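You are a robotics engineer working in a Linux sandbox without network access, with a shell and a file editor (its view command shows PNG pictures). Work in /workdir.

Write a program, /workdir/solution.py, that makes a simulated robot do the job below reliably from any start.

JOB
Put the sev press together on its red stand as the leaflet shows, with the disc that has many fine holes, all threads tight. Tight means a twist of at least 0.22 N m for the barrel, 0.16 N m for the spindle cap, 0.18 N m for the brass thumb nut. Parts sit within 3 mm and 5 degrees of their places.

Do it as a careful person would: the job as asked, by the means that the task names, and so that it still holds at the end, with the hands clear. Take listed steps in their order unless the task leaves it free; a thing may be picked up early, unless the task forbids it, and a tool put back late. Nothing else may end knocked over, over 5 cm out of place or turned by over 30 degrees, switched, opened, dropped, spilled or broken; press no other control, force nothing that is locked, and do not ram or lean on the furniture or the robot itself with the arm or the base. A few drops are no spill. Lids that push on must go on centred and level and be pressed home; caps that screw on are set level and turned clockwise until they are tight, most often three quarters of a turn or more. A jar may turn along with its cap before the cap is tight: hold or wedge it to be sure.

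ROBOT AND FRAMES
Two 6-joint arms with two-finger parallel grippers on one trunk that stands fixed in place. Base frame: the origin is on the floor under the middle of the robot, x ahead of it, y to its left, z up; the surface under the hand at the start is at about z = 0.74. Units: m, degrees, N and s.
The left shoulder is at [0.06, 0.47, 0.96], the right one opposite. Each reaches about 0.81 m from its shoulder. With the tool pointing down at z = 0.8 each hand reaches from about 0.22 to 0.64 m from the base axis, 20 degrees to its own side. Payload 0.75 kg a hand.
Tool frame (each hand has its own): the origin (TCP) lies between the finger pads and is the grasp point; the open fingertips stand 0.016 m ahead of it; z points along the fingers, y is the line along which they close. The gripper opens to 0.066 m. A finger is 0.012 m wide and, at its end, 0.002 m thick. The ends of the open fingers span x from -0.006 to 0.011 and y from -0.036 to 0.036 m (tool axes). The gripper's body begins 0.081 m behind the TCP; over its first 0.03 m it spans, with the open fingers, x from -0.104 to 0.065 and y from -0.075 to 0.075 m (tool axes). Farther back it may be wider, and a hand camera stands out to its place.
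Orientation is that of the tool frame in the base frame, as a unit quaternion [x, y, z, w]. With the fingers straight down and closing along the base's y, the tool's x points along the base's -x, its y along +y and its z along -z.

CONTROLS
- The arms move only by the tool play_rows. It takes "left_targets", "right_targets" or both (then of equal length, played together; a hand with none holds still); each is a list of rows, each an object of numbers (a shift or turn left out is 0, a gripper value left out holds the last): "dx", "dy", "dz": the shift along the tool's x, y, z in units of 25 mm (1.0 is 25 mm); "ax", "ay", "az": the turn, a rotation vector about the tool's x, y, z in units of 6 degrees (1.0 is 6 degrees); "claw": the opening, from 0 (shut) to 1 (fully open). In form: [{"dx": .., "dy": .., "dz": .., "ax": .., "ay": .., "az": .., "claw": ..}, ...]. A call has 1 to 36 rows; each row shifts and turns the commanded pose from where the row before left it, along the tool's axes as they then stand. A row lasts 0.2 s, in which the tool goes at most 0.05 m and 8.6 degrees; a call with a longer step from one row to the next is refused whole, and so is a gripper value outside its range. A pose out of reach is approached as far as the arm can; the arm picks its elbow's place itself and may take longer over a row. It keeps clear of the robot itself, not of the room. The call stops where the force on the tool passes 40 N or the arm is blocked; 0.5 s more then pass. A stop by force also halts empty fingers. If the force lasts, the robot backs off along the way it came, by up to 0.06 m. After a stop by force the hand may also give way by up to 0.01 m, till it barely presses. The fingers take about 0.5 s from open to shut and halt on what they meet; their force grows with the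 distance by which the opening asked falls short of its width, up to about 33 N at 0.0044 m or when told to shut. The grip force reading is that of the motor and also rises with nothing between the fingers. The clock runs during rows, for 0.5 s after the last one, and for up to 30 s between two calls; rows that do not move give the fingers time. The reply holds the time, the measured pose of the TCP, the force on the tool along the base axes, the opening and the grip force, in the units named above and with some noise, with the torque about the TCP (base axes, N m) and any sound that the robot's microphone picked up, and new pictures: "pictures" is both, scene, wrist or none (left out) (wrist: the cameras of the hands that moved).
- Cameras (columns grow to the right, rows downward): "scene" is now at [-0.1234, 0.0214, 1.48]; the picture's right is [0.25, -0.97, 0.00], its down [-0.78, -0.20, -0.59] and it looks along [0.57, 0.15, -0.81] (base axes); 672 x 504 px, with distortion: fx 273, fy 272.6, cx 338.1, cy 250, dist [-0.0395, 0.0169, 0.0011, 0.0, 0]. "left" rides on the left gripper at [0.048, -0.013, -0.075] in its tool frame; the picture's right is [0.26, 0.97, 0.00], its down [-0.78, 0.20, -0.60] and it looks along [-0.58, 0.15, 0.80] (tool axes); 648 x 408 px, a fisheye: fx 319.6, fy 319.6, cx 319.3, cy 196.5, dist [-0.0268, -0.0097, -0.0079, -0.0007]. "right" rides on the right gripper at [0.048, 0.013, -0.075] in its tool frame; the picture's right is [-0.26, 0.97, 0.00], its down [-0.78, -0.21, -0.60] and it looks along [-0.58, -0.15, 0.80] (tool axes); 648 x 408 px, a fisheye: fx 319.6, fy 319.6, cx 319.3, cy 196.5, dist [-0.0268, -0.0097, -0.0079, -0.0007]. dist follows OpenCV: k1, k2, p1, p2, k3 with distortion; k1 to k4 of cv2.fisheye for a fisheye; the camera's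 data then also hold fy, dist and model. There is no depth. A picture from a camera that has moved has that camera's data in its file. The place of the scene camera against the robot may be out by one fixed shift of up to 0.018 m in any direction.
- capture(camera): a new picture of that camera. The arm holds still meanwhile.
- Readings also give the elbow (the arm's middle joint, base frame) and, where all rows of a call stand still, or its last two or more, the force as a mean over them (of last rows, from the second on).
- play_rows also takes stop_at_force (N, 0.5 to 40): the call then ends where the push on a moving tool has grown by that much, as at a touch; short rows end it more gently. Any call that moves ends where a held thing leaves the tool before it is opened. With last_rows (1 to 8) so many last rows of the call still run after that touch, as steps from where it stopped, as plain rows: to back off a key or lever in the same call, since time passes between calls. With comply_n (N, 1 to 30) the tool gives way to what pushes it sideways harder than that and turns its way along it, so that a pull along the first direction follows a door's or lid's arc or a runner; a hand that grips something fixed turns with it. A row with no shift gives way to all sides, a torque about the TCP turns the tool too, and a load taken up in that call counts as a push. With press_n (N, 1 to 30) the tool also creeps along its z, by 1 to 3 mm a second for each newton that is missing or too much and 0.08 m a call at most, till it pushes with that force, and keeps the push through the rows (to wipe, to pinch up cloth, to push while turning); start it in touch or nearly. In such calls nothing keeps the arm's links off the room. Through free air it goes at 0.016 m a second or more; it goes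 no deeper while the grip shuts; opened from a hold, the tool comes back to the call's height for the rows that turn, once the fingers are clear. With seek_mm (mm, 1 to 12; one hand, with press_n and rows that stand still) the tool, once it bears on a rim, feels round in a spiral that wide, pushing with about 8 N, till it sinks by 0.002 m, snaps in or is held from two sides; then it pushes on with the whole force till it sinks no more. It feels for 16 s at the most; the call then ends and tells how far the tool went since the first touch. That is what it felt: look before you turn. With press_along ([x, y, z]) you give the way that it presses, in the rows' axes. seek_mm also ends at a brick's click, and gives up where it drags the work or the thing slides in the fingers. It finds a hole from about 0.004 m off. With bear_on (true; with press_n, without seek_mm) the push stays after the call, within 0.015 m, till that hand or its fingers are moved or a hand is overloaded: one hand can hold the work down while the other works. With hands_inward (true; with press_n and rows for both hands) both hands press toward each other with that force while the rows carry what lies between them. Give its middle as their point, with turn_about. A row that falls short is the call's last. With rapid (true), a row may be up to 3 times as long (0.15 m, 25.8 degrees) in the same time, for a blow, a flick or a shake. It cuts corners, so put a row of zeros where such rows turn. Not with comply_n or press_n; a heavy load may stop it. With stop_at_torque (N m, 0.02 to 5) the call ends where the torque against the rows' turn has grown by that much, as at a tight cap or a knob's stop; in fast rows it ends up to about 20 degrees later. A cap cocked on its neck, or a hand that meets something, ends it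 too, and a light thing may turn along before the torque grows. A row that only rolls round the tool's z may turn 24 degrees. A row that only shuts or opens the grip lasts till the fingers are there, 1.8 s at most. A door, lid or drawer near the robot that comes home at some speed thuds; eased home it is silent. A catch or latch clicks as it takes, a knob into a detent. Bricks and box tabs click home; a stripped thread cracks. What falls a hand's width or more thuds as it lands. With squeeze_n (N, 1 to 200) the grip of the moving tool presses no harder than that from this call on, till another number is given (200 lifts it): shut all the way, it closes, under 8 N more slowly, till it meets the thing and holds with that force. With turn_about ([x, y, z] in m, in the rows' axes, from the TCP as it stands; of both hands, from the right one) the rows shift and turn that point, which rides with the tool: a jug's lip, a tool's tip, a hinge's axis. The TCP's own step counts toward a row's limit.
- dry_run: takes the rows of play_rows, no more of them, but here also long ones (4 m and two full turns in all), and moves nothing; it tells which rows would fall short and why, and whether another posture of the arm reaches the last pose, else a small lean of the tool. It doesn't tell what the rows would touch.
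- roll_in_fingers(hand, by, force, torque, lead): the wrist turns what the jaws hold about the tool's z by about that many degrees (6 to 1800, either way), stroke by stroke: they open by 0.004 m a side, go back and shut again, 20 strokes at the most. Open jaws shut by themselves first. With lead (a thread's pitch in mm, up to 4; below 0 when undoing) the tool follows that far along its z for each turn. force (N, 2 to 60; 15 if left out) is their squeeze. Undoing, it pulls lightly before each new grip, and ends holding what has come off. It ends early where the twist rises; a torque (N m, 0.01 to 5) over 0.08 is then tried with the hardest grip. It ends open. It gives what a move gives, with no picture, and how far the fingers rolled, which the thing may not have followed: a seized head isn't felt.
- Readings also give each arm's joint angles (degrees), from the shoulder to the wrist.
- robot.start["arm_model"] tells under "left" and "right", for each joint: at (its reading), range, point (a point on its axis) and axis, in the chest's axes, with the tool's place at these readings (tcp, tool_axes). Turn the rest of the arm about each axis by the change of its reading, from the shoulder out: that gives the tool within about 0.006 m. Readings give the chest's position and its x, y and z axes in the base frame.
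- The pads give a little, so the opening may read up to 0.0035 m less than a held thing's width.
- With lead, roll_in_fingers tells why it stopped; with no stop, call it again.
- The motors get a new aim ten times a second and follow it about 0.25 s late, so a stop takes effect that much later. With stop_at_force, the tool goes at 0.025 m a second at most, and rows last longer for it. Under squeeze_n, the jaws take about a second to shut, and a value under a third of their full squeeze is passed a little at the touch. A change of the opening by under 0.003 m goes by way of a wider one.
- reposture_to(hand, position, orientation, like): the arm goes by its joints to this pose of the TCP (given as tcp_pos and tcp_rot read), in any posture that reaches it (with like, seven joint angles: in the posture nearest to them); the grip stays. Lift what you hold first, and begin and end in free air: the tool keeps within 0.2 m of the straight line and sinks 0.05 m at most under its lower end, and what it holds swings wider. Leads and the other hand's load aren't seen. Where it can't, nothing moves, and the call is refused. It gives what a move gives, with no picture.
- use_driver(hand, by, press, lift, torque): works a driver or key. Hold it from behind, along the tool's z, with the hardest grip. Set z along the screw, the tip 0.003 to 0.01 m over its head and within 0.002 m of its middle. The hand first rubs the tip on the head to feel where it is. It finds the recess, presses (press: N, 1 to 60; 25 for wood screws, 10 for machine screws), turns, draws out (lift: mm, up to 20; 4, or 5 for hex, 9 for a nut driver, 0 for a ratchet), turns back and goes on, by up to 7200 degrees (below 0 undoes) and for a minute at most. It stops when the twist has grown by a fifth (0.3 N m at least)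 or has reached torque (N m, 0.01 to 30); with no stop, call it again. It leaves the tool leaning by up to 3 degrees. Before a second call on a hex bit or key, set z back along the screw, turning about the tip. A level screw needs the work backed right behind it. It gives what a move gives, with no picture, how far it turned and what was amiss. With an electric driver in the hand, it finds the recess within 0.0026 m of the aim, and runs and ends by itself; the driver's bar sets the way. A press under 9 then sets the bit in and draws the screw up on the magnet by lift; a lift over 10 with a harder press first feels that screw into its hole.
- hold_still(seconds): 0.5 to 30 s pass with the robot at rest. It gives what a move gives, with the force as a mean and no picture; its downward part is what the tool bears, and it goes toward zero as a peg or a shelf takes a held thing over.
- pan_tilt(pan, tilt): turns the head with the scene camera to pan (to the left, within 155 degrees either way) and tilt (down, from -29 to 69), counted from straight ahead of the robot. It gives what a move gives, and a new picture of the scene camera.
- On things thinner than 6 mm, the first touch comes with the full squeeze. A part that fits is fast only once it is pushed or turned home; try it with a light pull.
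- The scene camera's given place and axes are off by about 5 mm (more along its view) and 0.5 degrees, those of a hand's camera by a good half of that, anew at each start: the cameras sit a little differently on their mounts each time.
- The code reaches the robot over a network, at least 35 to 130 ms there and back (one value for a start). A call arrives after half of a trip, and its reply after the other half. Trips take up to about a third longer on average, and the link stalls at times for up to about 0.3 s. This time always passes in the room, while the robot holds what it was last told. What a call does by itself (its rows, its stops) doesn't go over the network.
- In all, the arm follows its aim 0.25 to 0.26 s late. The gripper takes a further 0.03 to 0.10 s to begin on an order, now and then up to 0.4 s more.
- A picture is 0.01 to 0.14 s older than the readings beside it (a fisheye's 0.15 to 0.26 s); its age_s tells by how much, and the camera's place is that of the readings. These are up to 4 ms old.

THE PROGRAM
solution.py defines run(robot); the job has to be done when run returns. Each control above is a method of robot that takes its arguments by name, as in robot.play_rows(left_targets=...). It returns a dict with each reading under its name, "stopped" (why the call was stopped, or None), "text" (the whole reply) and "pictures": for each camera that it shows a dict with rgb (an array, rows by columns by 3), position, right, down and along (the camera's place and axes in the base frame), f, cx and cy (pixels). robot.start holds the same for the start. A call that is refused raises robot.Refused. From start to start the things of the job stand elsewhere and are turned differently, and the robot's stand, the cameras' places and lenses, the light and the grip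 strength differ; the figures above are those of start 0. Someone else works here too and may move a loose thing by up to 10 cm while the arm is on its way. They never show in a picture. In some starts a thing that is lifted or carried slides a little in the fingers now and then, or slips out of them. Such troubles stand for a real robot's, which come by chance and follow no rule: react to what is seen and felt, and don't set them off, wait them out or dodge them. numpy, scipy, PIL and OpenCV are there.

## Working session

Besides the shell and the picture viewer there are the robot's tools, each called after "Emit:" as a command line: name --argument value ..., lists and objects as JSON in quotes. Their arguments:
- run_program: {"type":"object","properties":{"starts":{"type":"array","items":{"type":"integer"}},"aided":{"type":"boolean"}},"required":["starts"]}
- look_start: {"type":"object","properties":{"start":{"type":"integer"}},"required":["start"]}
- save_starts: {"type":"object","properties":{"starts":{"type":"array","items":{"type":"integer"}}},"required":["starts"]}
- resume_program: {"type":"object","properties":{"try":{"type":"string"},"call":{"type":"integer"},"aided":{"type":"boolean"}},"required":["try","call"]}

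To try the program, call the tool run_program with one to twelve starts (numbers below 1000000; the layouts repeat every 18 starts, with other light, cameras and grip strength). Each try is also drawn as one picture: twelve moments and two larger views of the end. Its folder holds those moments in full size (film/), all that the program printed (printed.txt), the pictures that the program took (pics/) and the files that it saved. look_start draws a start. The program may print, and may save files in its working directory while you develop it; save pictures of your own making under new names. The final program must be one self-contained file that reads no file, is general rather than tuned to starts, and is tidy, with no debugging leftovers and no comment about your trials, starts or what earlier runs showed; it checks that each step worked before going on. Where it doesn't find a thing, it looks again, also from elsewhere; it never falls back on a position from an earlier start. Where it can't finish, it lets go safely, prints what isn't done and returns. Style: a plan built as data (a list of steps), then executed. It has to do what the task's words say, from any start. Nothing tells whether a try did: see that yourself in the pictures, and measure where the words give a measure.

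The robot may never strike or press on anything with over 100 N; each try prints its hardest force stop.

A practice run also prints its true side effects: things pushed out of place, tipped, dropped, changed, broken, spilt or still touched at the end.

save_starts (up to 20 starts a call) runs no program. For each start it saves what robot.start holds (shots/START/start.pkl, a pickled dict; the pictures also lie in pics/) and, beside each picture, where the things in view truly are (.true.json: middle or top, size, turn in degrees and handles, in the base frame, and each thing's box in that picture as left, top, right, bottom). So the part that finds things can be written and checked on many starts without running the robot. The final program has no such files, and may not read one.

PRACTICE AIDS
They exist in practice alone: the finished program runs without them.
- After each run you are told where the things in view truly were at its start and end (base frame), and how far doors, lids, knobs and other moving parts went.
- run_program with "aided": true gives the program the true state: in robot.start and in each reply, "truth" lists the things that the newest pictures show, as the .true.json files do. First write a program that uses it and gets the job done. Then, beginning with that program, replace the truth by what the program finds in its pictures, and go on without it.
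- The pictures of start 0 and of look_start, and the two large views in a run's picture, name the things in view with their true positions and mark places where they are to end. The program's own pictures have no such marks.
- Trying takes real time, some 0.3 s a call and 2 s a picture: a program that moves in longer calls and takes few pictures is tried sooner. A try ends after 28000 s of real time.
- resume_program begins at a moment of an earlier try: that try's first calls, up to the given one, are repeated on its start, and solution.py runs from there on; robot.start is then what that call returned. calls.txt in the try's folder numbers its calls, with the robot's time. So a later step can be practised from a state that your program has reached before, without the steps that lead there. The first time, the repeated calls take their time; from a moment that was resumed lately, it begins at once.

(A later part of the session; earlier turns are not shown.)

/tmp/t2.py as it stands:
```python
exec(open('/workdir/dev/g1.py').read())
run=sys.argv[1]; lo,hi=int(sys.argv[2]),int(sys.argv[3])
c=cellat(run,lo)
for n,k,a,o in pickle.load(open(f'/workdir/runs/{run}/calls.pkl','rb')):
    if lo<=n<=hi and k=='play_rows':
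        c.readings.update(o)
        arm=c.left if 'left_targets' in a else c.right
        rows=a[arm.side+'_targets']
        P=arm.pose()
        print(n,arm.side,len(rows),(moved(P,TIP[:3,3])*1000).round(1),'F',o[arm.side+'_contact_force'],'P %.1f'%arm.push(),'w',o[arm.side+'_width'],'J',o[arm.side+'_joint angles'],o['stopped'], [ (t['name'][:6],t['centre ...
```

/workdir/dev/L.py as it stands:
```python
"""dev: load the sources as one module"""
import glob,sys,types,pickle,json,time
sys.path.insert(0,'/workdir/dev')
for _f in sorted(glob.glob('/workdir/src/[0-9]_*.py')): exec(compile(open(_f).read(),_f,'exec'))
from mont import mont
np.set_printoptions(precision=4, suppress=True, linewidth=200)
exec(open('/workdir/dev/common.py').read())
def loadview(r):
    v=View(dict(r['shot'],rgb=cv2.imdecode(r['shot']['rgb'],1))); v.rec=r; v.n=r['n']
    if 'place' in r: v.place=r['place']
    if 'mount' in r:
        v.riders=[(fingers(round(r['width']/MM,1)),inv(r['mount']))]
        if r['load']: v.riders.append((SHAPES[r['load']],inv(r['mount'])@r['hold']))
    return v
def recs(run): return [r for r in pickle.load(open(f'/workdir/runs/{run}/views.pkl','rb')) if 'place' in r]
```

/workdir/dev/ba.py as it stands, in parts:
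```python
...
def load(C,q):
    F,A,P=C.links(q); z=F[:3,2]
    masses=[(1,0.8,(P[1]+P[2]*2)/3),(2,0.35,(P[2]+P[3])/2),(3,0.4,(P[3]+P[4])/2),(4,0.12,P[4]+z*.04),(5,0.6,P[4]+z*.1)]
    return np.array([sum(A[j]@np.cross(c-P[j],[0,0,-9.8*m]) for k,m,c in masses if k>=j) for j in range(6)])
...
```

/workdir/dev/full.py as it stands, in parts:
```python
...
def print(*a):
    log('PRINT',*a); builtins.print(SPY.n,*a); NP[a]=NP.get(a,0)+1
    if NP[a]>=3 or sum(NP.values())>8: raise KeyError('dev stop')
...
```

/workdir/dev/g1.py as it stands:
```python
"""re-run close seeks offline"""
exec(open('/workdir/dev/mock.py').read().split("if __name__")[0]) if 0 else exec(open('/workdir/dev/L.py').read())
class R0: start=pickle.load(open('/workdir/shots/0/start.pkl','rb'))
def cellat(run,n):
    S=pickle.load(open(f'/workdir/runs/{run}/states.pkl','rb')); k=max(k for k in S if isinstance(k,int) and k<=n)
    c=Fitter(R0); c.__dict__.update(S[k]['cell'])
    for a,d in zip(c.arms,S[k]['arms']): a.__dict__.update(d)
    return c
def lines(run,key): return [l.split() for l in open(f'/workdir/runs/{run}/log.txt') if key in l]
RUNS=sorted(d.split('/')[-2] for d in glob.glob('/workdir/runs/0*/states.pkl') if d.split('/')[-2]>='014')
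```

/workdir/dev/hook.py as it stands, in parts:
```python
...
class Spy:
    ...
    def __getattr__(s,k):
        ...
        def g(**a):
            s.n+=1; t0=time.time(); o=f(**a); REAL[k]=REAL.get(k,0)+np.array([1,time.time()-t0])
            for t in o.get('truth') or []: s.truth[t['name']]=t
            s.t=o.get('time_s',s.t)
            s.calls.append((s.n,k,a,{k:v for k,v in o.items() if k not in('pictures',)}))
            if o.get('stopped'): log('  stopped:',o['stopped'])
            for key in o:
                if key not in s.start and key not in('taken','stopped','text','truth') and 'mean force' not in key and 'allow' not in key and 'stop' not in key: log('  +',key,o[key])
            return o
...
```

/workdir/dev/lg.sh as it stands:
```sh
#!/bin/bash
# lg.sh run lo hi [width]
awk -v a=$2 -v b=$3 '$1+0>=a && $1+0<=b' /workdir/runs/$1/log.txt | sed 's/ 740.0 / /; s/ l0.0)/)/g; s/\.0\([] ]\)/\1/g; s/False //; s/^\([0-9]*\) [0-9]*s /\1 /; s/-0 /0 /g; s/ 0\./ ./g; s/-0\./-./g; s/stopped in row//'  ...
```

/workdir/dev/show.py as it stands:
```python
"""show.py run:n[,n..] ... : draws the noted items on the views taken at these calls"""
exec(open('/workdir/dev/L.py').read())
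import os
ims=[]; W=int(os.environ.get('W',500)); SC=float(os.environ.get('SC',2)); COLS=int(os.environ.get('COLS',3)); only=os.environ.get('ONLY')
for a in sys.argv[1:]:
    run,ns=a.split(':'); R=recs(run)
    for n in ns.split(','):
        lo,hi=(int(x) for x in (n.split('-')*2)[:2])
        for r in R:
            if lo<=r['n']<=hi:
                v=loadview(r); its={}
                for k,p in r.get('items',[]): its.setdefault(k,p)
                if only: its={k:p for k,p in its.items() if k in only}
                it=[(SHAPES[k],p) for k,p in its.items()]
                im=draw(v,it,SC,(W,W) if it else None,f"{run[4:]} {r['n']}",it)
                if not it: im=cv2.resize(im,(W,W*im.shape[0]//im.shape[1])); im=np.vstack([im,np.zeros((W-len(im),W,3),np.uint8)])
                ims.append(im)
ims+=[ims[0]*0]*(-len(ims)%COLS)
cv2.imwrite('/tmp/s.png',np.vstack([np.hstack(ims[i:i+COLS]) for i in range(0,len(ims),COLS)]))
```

View /workdir/runs/020_start64/film.png

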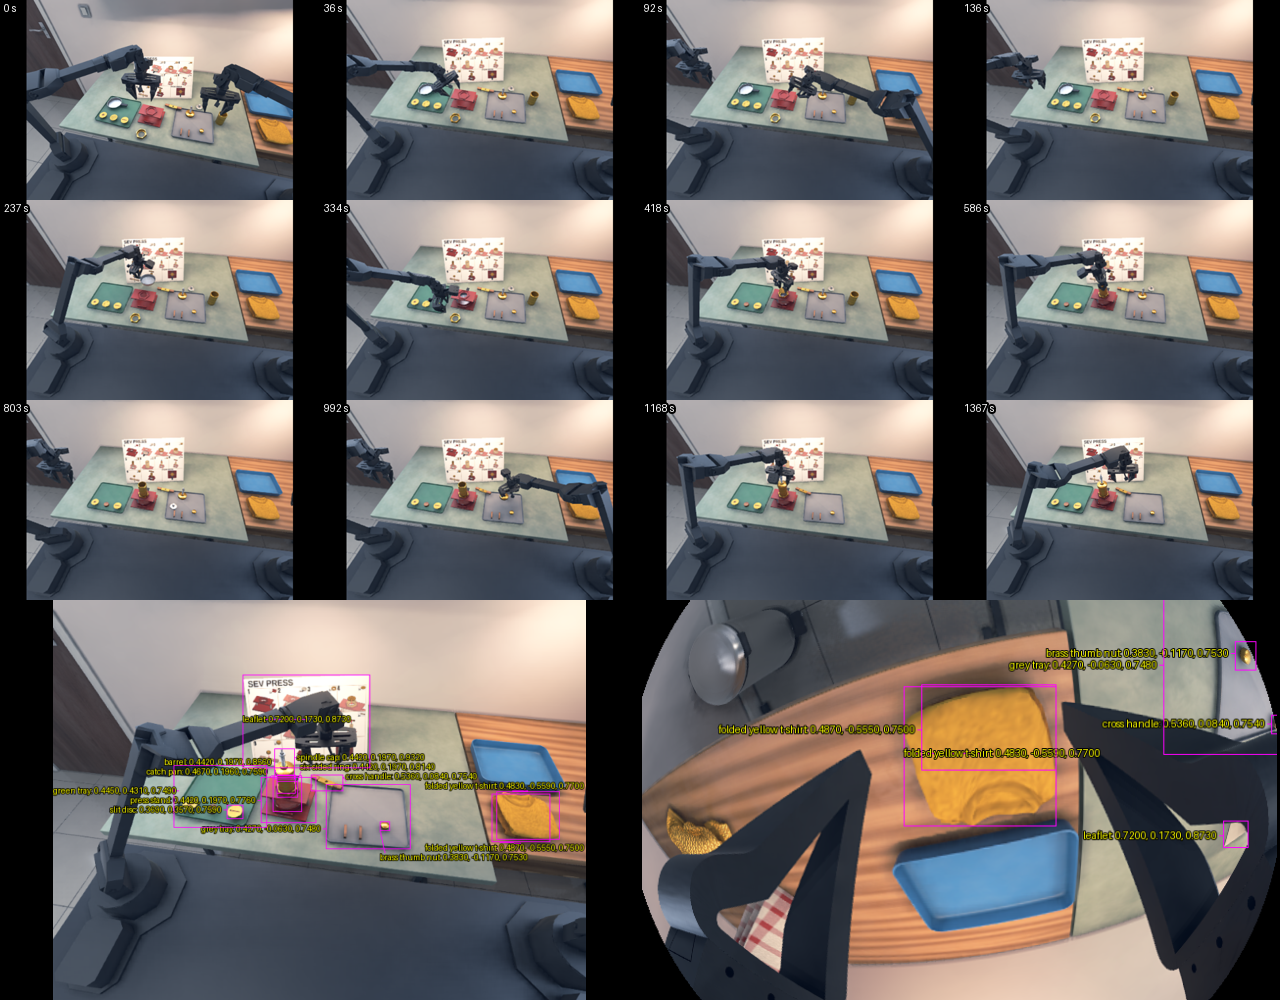

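```bash
cd /workdir && export OPENBLAS_NUM_THREADS=1; sed -i "s/, \[ (t\['name'\].*$/)/; s/o\['stopped'\])/(o['stopped'] or '')[:30])/" /tmp/t2.py; python3 /tmp/t2.py 020_start64 476 502; sed -n 1,100p src/3_arm.py
```

```text
476 left 1 [514.7 -47.7 757.5] F [-17.9, 19.1, 4.3] P 2.7 w 0.0655 J [47.4, 60.0, 0.0, 57.0, 15.5, 26.4, -27.3] 
477 left 1 [516.4 -50.9 753.6] F [-18.5, 17.7, 5.3] P 3.5 w 0.0655 J [47.4, 61.2, 0.0, 55.5, 16.0, 26.5, -27.5] 
478 left 1 [517.3 -51.9 751.4] F [-18.4, 18.6, 6.1] P 4.2 w 0.0655 J [47.4, 61.7, 0.0, 54.9, 16.0, 26.5, -27.4] 
479 left 1 [518.2 -52.3 750. ] F [-18.0, 19.8, 6.1] P 4.1 w 0.0655 J [47.4, 62.3, 0.0, 53.7, 15.1, 27.4, -26.6] 
480 left 2 [517.9 -52.6 749.9] F [-10.8, 12.0, 6.1] P 4.9 w 0.0579 J [47.4, 62.3, 0.0, 53.7, 14.8, 27.4, -26.3] 
481 left 5 [515.7 -50.7 770.8] F [19.7, -22.0, -12.0] P -11.0 w 0.0579 J [47.4, 59.6, 0.0, 54.5, 14.0, 30.1, -25.5] 
483 left 36 [526.3 -84.5 779.7] F [-10.4, 12.2, 0.0] P -0.4 w 0.0579 J [49.0, 67.7, 0.0, 36.8, 8.5, 37.6, -18.4] stopped in row 11 (left hand):
484 left 34 [522.5 -82.  775.8] F [6.8, -7.3, 0.3] P 0.5 w 0.0579 J [49.0, 67.4, 0.0, 37.6, 8.6, 38.3, -18.5] stopped in row 3 (left hand): 
485 left 1 [524.3 -83.1 774.9] F [-1.3, 1.0, 4.0] P 4.0 w 0.0579 J [49.0, 67.7, 0.0, 37.6, 8.6, 37.3, -18.5] 
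486 left 1 [522.8 -82.9 765.9] F [-21.9, 25.8, 4.0] P 2.6 w 0.0579 J [49.1, 68.7, 0.0, 37.1, 8.5, 37.3, -18.4] 
487 left 1 [523.5 -82.3 762.2] F [-6.4, 8.0, 3.8] P 3.3 w 0.0579 J [49.1, 69.0, 0.0, 37.1, 8.3, 36.8, -18.5] 
488 left 1 [522.6 -81.6 754.7] F [-11.5, 13.3, 4.4] P 3.3 w 0.0579 J [49.1, 69.7, 0.0, 37.1, 8.4, 36.5, -18.4] 
489 left 1 [523.2 -82.4 753.6] F [-1.3, 2.2, 3.6] P 3.4 w 0.0579 J [49.1, 69.9, 0.0, 37.1, 8.6, 36.0, -18.6] 
490 left 1 [523.6 -82.7 750.2] F [-5.7, 4.6, 7.2] P 6.7 w 0.0579 J [49.1, 70.3, 0.0, 37.2, 8.8, 35.2, -18.7] 
491 left 1 [524.2 -83.4 750. ] F [-1.6, 2.5, 5.6] P 5.4 w 0.0579 J [49.1, 70.3, 0.0, 37.5, 9.2, 34.4, -19.0] 
492 left 1 [524.  -83.2 750.1] F [-0.9, 2.1, 8.7] P 8.5 w 0.0579 J [49.0, 70.2, 0.0, 37.5, 9.8, 34.6, -19.9] 
493 left 2 [524.3 -83.3 749.7] F [19.3, -20.8, 5.6] P 7.8 w 0.0579 J [49.0, 69.4, 0.0, 39.7, 10.3, 32.2, -20.3] 
494 left 2 [524.3 -83.3 749.9] F [16.3, -18.3, 7.9] P 9.8 w 0.0579 J [49.0, 69.4, 0.0, 39.7, 10.4, 32.1, -20.3] 
495 left 2 [524.2 -83.1 749.8] F [19.8, -23.2, 6.5] P 8.9 w 0.0579 J [49.1, 69.4, 0.0, 39.8, 10.2, 32.2, -20.0] 
496 left 3 [523.6 -82.7 749.7] F [11.3, -14.2, 8.1] P 9.5 w 0.0579 J [49.1, 69.0, 0.0, 40.8, 10.3, 31.3, -19.9] 
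497 left 3 [523.5 -82.6 749.7] F [19.1, -22.3, 8.0] P 10.3 w 0.0579 J [49.1, 68.9, 0.0, 40.8, 10.3, 31.3, -19.9] 
498 left 3 [523.5 -82.5 749.8] F [19.1, -24.2, 10.8] P 13.2 w 0.0579 J [49.0, 68.9, 0.0, 40.9, 10.6, 31.3, -20.3] 
499 left 2 [522.3 -81.5 748.3] F [3.6, -6.0, 12.3] P 12.8 w 0.0642 J [49.0, 68.9, 0.0, 41.0, 10.5, 31.7, -20.3] 
500 left 7 [483.1 -13.6 796.1] F [13.9, -17.3, -9.1] P -9.6 w 0.066 J [47.5, 47.2, 0.0, 73.1, 13.9, 25.9, -25.7] 
501 left 2 [483.  -13.2 796.2] F [11.7, -13.8, -8.7] P -9.1 w 0.066 J [47.5, 47.2, 0.0, 73.1, 14.1, 25.9, -25.8] 
502 right 2 [ 323.3 -557.   982.3] F [0.8, 0.4, -0.9] P -1.4 w 0.0657 J [-17.0, -12.6, 0.0, 115.4, -3.0, 76.2, -16.9] 

# ---------------------------------------------------------------- arms

class Trouble(Exception):
    """A step did not work out."""


JOINTS = [0, 1, 3, 4, 5, 6]
OPEN = 0.066
WRIST_FRICTION = 0.05


class Chain:
    """Kinematics of one arm."""

    def __init__(self, model, chest):
        self.home = np.radians(model["at"])[JOINTS]
        self.low, self.high = (np.radians(model["range"])[JOINTS] + (5 * DEG, -5 * DEG)).T
        self.low[2], self.low[4] = 24 * DEG, 24 * DEG  # keeps off the stretched elbow and the straight wrist
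        self.points = moved(chest, np.array(model["point"])[JOINTS])
        axes = np.array(model["axis"])[JOINTS] @ chest[:3, :3].T
        self.axes = axes / norm(axes, axis=1)[:, None]
        self.tool = chest @ frame(Rotation.from_matrix(np.transpose(model["tool_axes"])).as_matrix(), model["tcp"])
        self.shoulder = self.points[1]
        self.length = norm(self.points[2] - self.points[1]) + norm(self.points[4] - self.points[2])
        self.reach = self.length * np.cos(self.low[2] / 2)
        self.wrist = moved(inv(self.tool), self.points[4])

    def links(self, joints):
        """The tool's pose, and the axis of each joint with a point on it."""
        pose, axes, points = np.eye(4), [], []
        for axis, point, change in zip(self.axes, self.points, joints - self.home):
            axes.append(pose[:3, :3] @ axis)
            points.append(moved(pose, point))
            rotation = cv2.Rodrigues(axis * change)[0]
            pose = pose @ frame(rotation, point - rotation @ point)
        return pose @ self.tool, np.array(axes), np.array(points)

    def pose(self, joints):
        return self.links(joints)[0]

    def joints(self, goal, joints):
        """The joint angles near the given ones that bring the tool to the goal, or closest to it."""
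        for _ in range(25):
            pose, axes, points = self.links(joints)
            error = between(pose, goal)
            if np.abs(error).max() < 1e-6:
                break
            slopes = np.c_[np.cross(axes, pose[:3, 3] - points), axes]
            step = np.linalg.solve(slopes @ slopes.T + 1e-6 * np.eye(6), slopes @ error)
            joints = joints + step * min(1, 0.5 / np.abs(step).max())
            joints[2] = max(joints[2], 14 * DEG)
        return joints

    def within_reach(self, goal):
        """The goal, leant about the fingertips toward the shoulder if the arm is too short for it."""
        for _ in range(120):
            if norm(moved(goal, self.wrist) - self.shoulder) > self.reach - MM:
                axis = np.cross(goal[:3, 2], goal[:3, 3] - self.shoulder)
                goal = nudged(goal, np.r_[0, 0, 0, axis / norm(axis) * DEG / 2])
        return goal

    def posture(self, goal):
        """The elbow-up joint angles for the goal; None if it is out of reach."""
        way = moved(goal, self.wrist) - self.shoulder
        if norm(way) > self.reach:
            return None
        roll = wrapped(heading(goal[:3, 1]) - 90 - heading(way))
        joints = self.joints(goal, np.radians([-heading(way), 20, 80, 0, 80, roll]))
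        joints[5] = wrapped(joints[5], 2 * np.pi)
        inside = np.all((self.low < joints) & (joints < self.high))
        return joints if inside and norm(between(self.pose(joints), goal)) < 1e-4 else None


class Arm:
    """One arm with its gripper and camera. Its poses are true ones, not those that the motors read."""

    def __init__(self, robot, readings, side):
        self.robot, self.readings, self.side = robot, readings, side
        self.sign = 1 if side == "left" else -1
        chest = frame(np.transpose(readings["chest axes"]), readings["chest position"])
        self.chain = Chain(readings["arm_model"][side], chest)
        self.mount = self.read_mount = inv(self.read_pose()) @ View(readings["pictures"][side]).place
        self.pictures = 1
        self.offsets = np.zeros(6)
        self.lead = np.zeros(6)
        self.load, self.hold, self.width = None, None, 0

    def reading(self, name):
        return self.readings[f"{self.side}_{name}"]

    def read_pose(self):
        return frame(Rotation.from_quat(self.reading("tcp_rot")).as_matrix(), self.reading("tcp_pos"))

    def joints(self):
        return self.chain.joints(self.read_pose(), np.radians(self.reading("joint angles"))[JOINTS]) + self.offsets

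    def pose(self):
        return self.chain.pose(self.joints())
```

```bash
cd /workdir && cat > /tmp/t4.py <<'E'
import glob,pickle,numpy as np
rows=[]
for f in sorted(glob.glob('/workdir/runs/0*/calls.pkl')):
    run=f.split('/')[-2]
    if run<'011': continue
    C=pickle.load(open(f,'rb')); mine=[]
    for n,k,a,o in C:
        if k=='play_rows':
            s='left' if 'left_targets' in a else 'right'
            J=o[s+'_joint angles']; F=np.linalg.norm(o[s+'_contact_force'])
            mine.append((J[3],F,J[1]))
            if o['stopped'] and 'torque' not in o['stopped']: print(run,n,s,len(a[s+'_targets']),J[1],J[3],round(F),o['stopped'][:90])
    rows+=mine; m=np.array(mine)
    if m[:,0].min()<42: print('   ',run,'min elbow',m[:,0].min(),'n<40',(m[:,0]<40).sum(),'maxF',m[m[:,0]<42,1].max().round())
rows=np.array(rows)
for lo in range(15,100,5):
    s=rows[(rows[:,0]>=lo)&(rows[:,0]<lo+5),1]
    if len(s): print(lo,len(s),np.percentile(s,[50,90,99,100]).round(1))
E
python3 /tmp/t4.py
```

```text
    011_start18 min elbow 39.5 n<40 1 maxF 34.0
    011_start22 min elbow 41.4 n<40 0 maxF 31.0
    011_start26 min elbow 39.9 n<40 1 maxF 9.0
    011_start28 min elbow 38.9 n<40 1 maxF 33.0
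    013_start23 min elbow 41.5 n<40 0 maxF 17.0
    013_start34 min elbow 41.2 n<40 0 maxF 31.0
    014_start24 min elbow 41.6 n<40 0 maxF 34.0
    015_start23 min elbow 39.8 n<40 1 maxF 14.0
    015_start24 min elbow 41.2 n<40 0 maxF 34.0
    015_start32 min elbow 37.7 n<40 5 maxF 34.0
015_start33 269 left 36 37.1 63.7 20 stopped in row 9 (left hand): the held thing left the tool; the commanded pose is now the 
    015_start33 min elbow 39.4 n<40 1 maxF 21.0
016_start38 318 left 12 45.5 55.5 16 stopped in row 11 (left hand): the held thing left the tool; the commanded pose is now the
    016_start38 min elbow 36.4 n<40 8 maxF 36.0
    016_start41 min elbow 40.9 n<40 0 maxF 28.0
    016_start42 min elbow 38.2 n<40 1 maxF 11.0
    016_start52 min elbow 39.9 n<40 1 maxF 31.0
    017_start41 min elbow 41.7 n<40 0 maxF 28.0
017_start42 585 right 13 47.1 70.1 12 stopped in row 13 (right hand): the held thing left the tool; the commanded pose is now th
    017_start42 min elbow 37.2 n<40 3 maxF 34.0
    017_start43 min elbow 39.0 n<40 1 maxF 33.0
017_start50 774 left 4 33.4 51.5 17 stopped in row 3 (left hand): the held thing left the tool; the commanded pose is now the 
017_start50 806 left 30 32.5 55.6 3 stopped in row 30 (left hand): the held thing left the tool; the commanded pose is now the
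    017_start50 min elbow 36.9 n<40 3 maxF 31.0
    017_start51 min elbow 39.6 n<40 1 maxF 37.0
017_start52 355 left 30 15.3 103.6 9 stopped in row 6 (left hand): the held thing left the tool; the commanded pose is now the 
    017_start52 min elbow 36.7 n<40 1 maxF 34.0
    018_start38 min elbow 36.5 n<40 9 maxF 38.0
018_start39 178 left 23 38.3 63.2 16 stopped in row 20 (left hand): the held thing left the tool; the commanded pose is now the
    018_start40 min elbow 15.9 n<40 15 maxF 35.0
018_start47 85 left 36 27.0 89.0 9 stopped in row 26 (left hand): the held thing left the tool; the commanded pose is now the
018_start47 249 left 23 28.4 93.6 21 stopped in row 12 (left hand): the held thing left the tool; the commanded pose is now the
018_start47 568 left 24 18.0 111.9 8 stopped in row 8 (left hand): the held thing left the tool; the commanded pose is now the 
018_start47 1035 right 28 29.2 106.0 17 stopped in row 11 (right hand): the held thing left the tool; the commanded pose is now th
    018_start47 min elbow 35.3 n<40 3 maxF 34.0
018_start48 216 left 25 61.6 37.2 19 stopped in row 3 (left hand): the force on the tool passed its limit at 40 N (the readings
018_start48 217 left 25 61.5 37.2 17 stopped in row 4 (left hand): the force on the tool passed its limit at 40 N (the readings
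018_start48 218 left 25 61.1 38.2 10 stopped in row 3 (left hand): the force on the tool passed its limit at 40 N (the readings
018_start48 219 left 28 60.5 37.8 6 stopped in row 4 (left hand): the force on the tool passed its limit at 40 N (the readings
018_start48 220 left 26 59.7 38.3 5 stopped in row 3 (left hand): the force on the tool passed its limit at 40 N (the readings
    018_start48 min elbow 37.1 n<40 11 maxF 35.0
    018_start52 min elbow 36.9 n<40 1 maxF 33.0
    019_start15 min elbow 41.7 n<40 0 maxF 34.0
    019_start5 min elbow 39.9 n<40 1 maxF 6.0
    020_start54 min elbow 41.1 n<40 0 maxF 34.0
    020_start55 min elbow 36.4 n<40 8 maxF 34.0
020_start62 890 left 4 61.1 40.3 12 stopped in row 1 (left hand): the held thing left the tool; the commanded pose is now the 
    020_start62 min elbow 38.7 n<40 7 maxF 38.0
020_start63 782 left 26 37.6 64.9 10 stopped in row 9 (left hand): the held thing left the tool; the commanded pose is now the 
020_start64 483 left 36 67.7 36.8 16 stopped in row 11 (left hand): the force on the tool passed its limit at 40 N (the reading
020_start64 484 left 34 67.4 37.6 10 stopped in row 3 (left hand): the force on the tool passed its limit at 40 N (the readings
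    020_start64 min elbow 36.8 n<40 13 maxF 34.0
    020_start67 min elbow 38.8 n<40 1 maxF 33.0
    020_start71 min elbow 41.6 n<40 0 maxF 11.0
15 3 [11.9 13.2 13.5 13.5]
25 2 [22.  27.9 29.2 29.4]
30 4 [29.7 33.4 34.4 34.5]
35 89 [18.  34.4 37.  38.5]
40 280 [26.9 33.7 36.  38.3]
45 584 [22.  31.6 35.6 38.3]
50 943 [23.4 29.7 32.5 35.7]
55 1200 [18.6 26.9 30.4 33.3]
60 1203 [16.7 26.1 29.2 32.4]
65 1876 [14.8 24.  27.3 31.5]
70 1360 [12.4 22.7 25.4 27.8]
75 1246 [14.6 22.2 24.6 27.2]
80 930 [12.9 20.5 23.  28.5]
85 1145 [12.8 19.6 22.2 28. ]
90 1511 [11.1 18.3 21.2 27.5]
95 1078 [11.2 17.7 20.2 22.6]
```

```bash
cd /workdir && cat dev/mock.py; export OPENBLAS_NUM_THREADS=1; dev/lg.sh 020_start64 655 670 170; grep SURVEY runs/020_start64/log.txt | cut -c1-600
```

```text
"""offline planning check with true layouts"""
exec(open('/workdir/dev/L.py').read())
class R: Refused=RuntimeError
def cell(s):
    r=R(); r.start=pickle.load(open(f'/workdir/shots/{s}/start.pkl','rb')); c=Fitter(r); T=[]
    for f in glob.glob(f'/workdir/shots/{s}/pics/*.true.json'):
        t=json.load(open(f)); T+=t if isinstance(t,list) else t['things']
    for run in glob.glob(f'/workdir/runs/011_start{s+18}'): T+=recs(run.split('/')[-1])[-3]['truth']
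    for k in SHAPES:
        j={'spare disc':'slit','other spare disc':'star'}.get(k,k); p=tpose(T,j)
        if p is not None:
            t=[t for t in T if t['name']==NAMES[j]][0]
            if t['tilt']>45: p=p@next(rests(k,[180 if t['tilt']>150 else 90]))
            elif t['tilt']: p[2,3]=t['centre'][2]-.007
            c.places[k]=p
    return c
if __name__=='__main__':
  for s in map(int,sys.argv[1:]):
    c=cell(s); out=[]; t0=time.process_time()
    def pick(g): out.append(f'{g.arm.side[0].upper()}{g.kind[0]}/{g.effort:.1f}'); g.arm.load,g.arm.hold=g.name,g.hold; c.places.pop(g.name)
    def lay(a,goal): c.places[a.load]=goal if not 1<lean(goal)<80 else shift(*middle(a.load,goal)[:2],c.floors(goal[None,:3,3])[0])@turn(Z,heading(goal[:3,0])); out.append('>(%.2f,%.2f,l%.0f)'%(*goal[:2,3],lean(goal))); a.load=None
    c.pick=pick; c.lay_down=lay; c.locate=lambda n:None
    for st in PLAN[:8]:
        out.append('| '+st.part)
        f={'pan':lambda h:c.way_in(st,h),'ring':lambda h:c.from_above(st,h,range(0,360,60)),'handle':lambda h:c.from_above(st,h,range(0,360,90))}.get(st.part,(lambda h:c.stroke(st,h)) if st.twist else (lambda h:c.from_above(st,h,range(0,360,20))))
        try:
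            c.fetch(st.part,lambda h:f(h)[0]); r=f(c.worker.hold); out.append('=%.1f'%r[0]+(' %.0f'%r[2] if st.twist else ' w%.0f,%.0f'%(r[1][0][0,3]*1e3,heading(r[1][0][:3,0])) if st.part=='pan' else ''))
        except Trouble as e: out.append('FAIL '+str(e))
        c.worker.load=None; c.places[st.part]=c.seat(st); c.mounted.append(st.part)
    print(s,'%.0fs'%(time.process_time()-t0),'' if 'leaflet' in c.places else 'noleaf',' '.join(out).replace('0.','.'),flush=True)
660 press 2 .63/249 [-1 -.2 0 | 0 0 0] true (442 197 y85.0)
660 MEASURE cap .76/163 (-.2 .5 149.8 y38.7) true (0 0 149 y146 t0)
660 MARK cap
664 SQUARE (0 0 149 y46.7) (0 0 149 y146 t0)
668 seek handle 2 1 .54/18 (-104.4 -103.9 6.9 y-21.3 l17.8) true (-104.4 -103.5 0 y160 t7)
668 PRINT Trouble: a part lies where no hand can move it from; trying again.
61 150s SURVEY [] stand[-0.0 0.0 0.0  leaflet[6.5 3.1 0.2  green tray[-3.5 2.0 0.3  grey tray[0.7 -0.0 0.2  disc[-2.6 1.1 -0.1  spare disc[7.5 158.0 -0.1  other spare disc[-11.3 -157.9 -0.2  ring[-1.0 -1.3 0.0  barrel[-2.2 0.6 0.1  cap[-4.2 -1.4 -0.5  handle[4.8 1.1 6.8  pan[-1.3 2.1 0.8  piston[-1.8 -1.1 0.2  nut[-1.2 -0.7 0.2 
```

```bash
cd /workdir && export OPENBLAS_NUM_THREADS=1; W=500 SC=2.5 COLS=3 python3 dev/show.py 020_start64:665-696 ; grep -h "seek handle" runs/020_start64/log.txt; ONLY=handle W=500 SC=2.5 COLS=3 python3 dev/show.py 020_start64:666,668,680,682,694,696; sed -n 1,291p src/2_vision.py | grep -n "^def \|^class "
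```

```text
61 150s seek handle 11 36 0.57/27 (-117.7 -121.3 6.8 y-16.7 l17.8) true (-119.2 -116.6 0.0 y171.0 t9)
668 1286s seek handle 2 1 0.54/18 (-104.4 -103.9 6.9 y-21.3 l17.8) true (-104.4 -103.5 0.0 y160.0 t7)
682 1327s seek handle 2 1 0.57/21 (-105.8 -107.6 -0.1 y-17.2 l0.0) true (-104.4 -103.5 0.0 y160.0 t7)
696 1367s seek handle 2 1 0.63/30 (-107.1 -110.3 1.4 y-25.1 l24.7) true (-104.4 -103.5 0.0 y160.0 t7)
7:def sample(image, pixels):
12:def looks(rgb):
25:def cast(scene, eye, points):
37:class Outline:
53:class View:
204:def solve(errors, weights, guess, slack, tolerance):
215:def slack(level_mm, height_mm, tilt, yaw):
219:def matches(views, shape, pose, reach, others=()):
224:def fit(views, shape, pose, leeway, reaches=(8, 5, 3, 2), others=()):
237:class Sighting:
252:def sighting(views, shape, pose, others=()):
258:def best_turn(views, shape, key, pose, yaws, others=()):
265:def grid(radius, step):
270:def peaks(views, shape, poses, shifts, step):
278:def likeliest(rated, count):
287:def search(views, shape, poses, radius, step, leeway, count=4, others=()):
```

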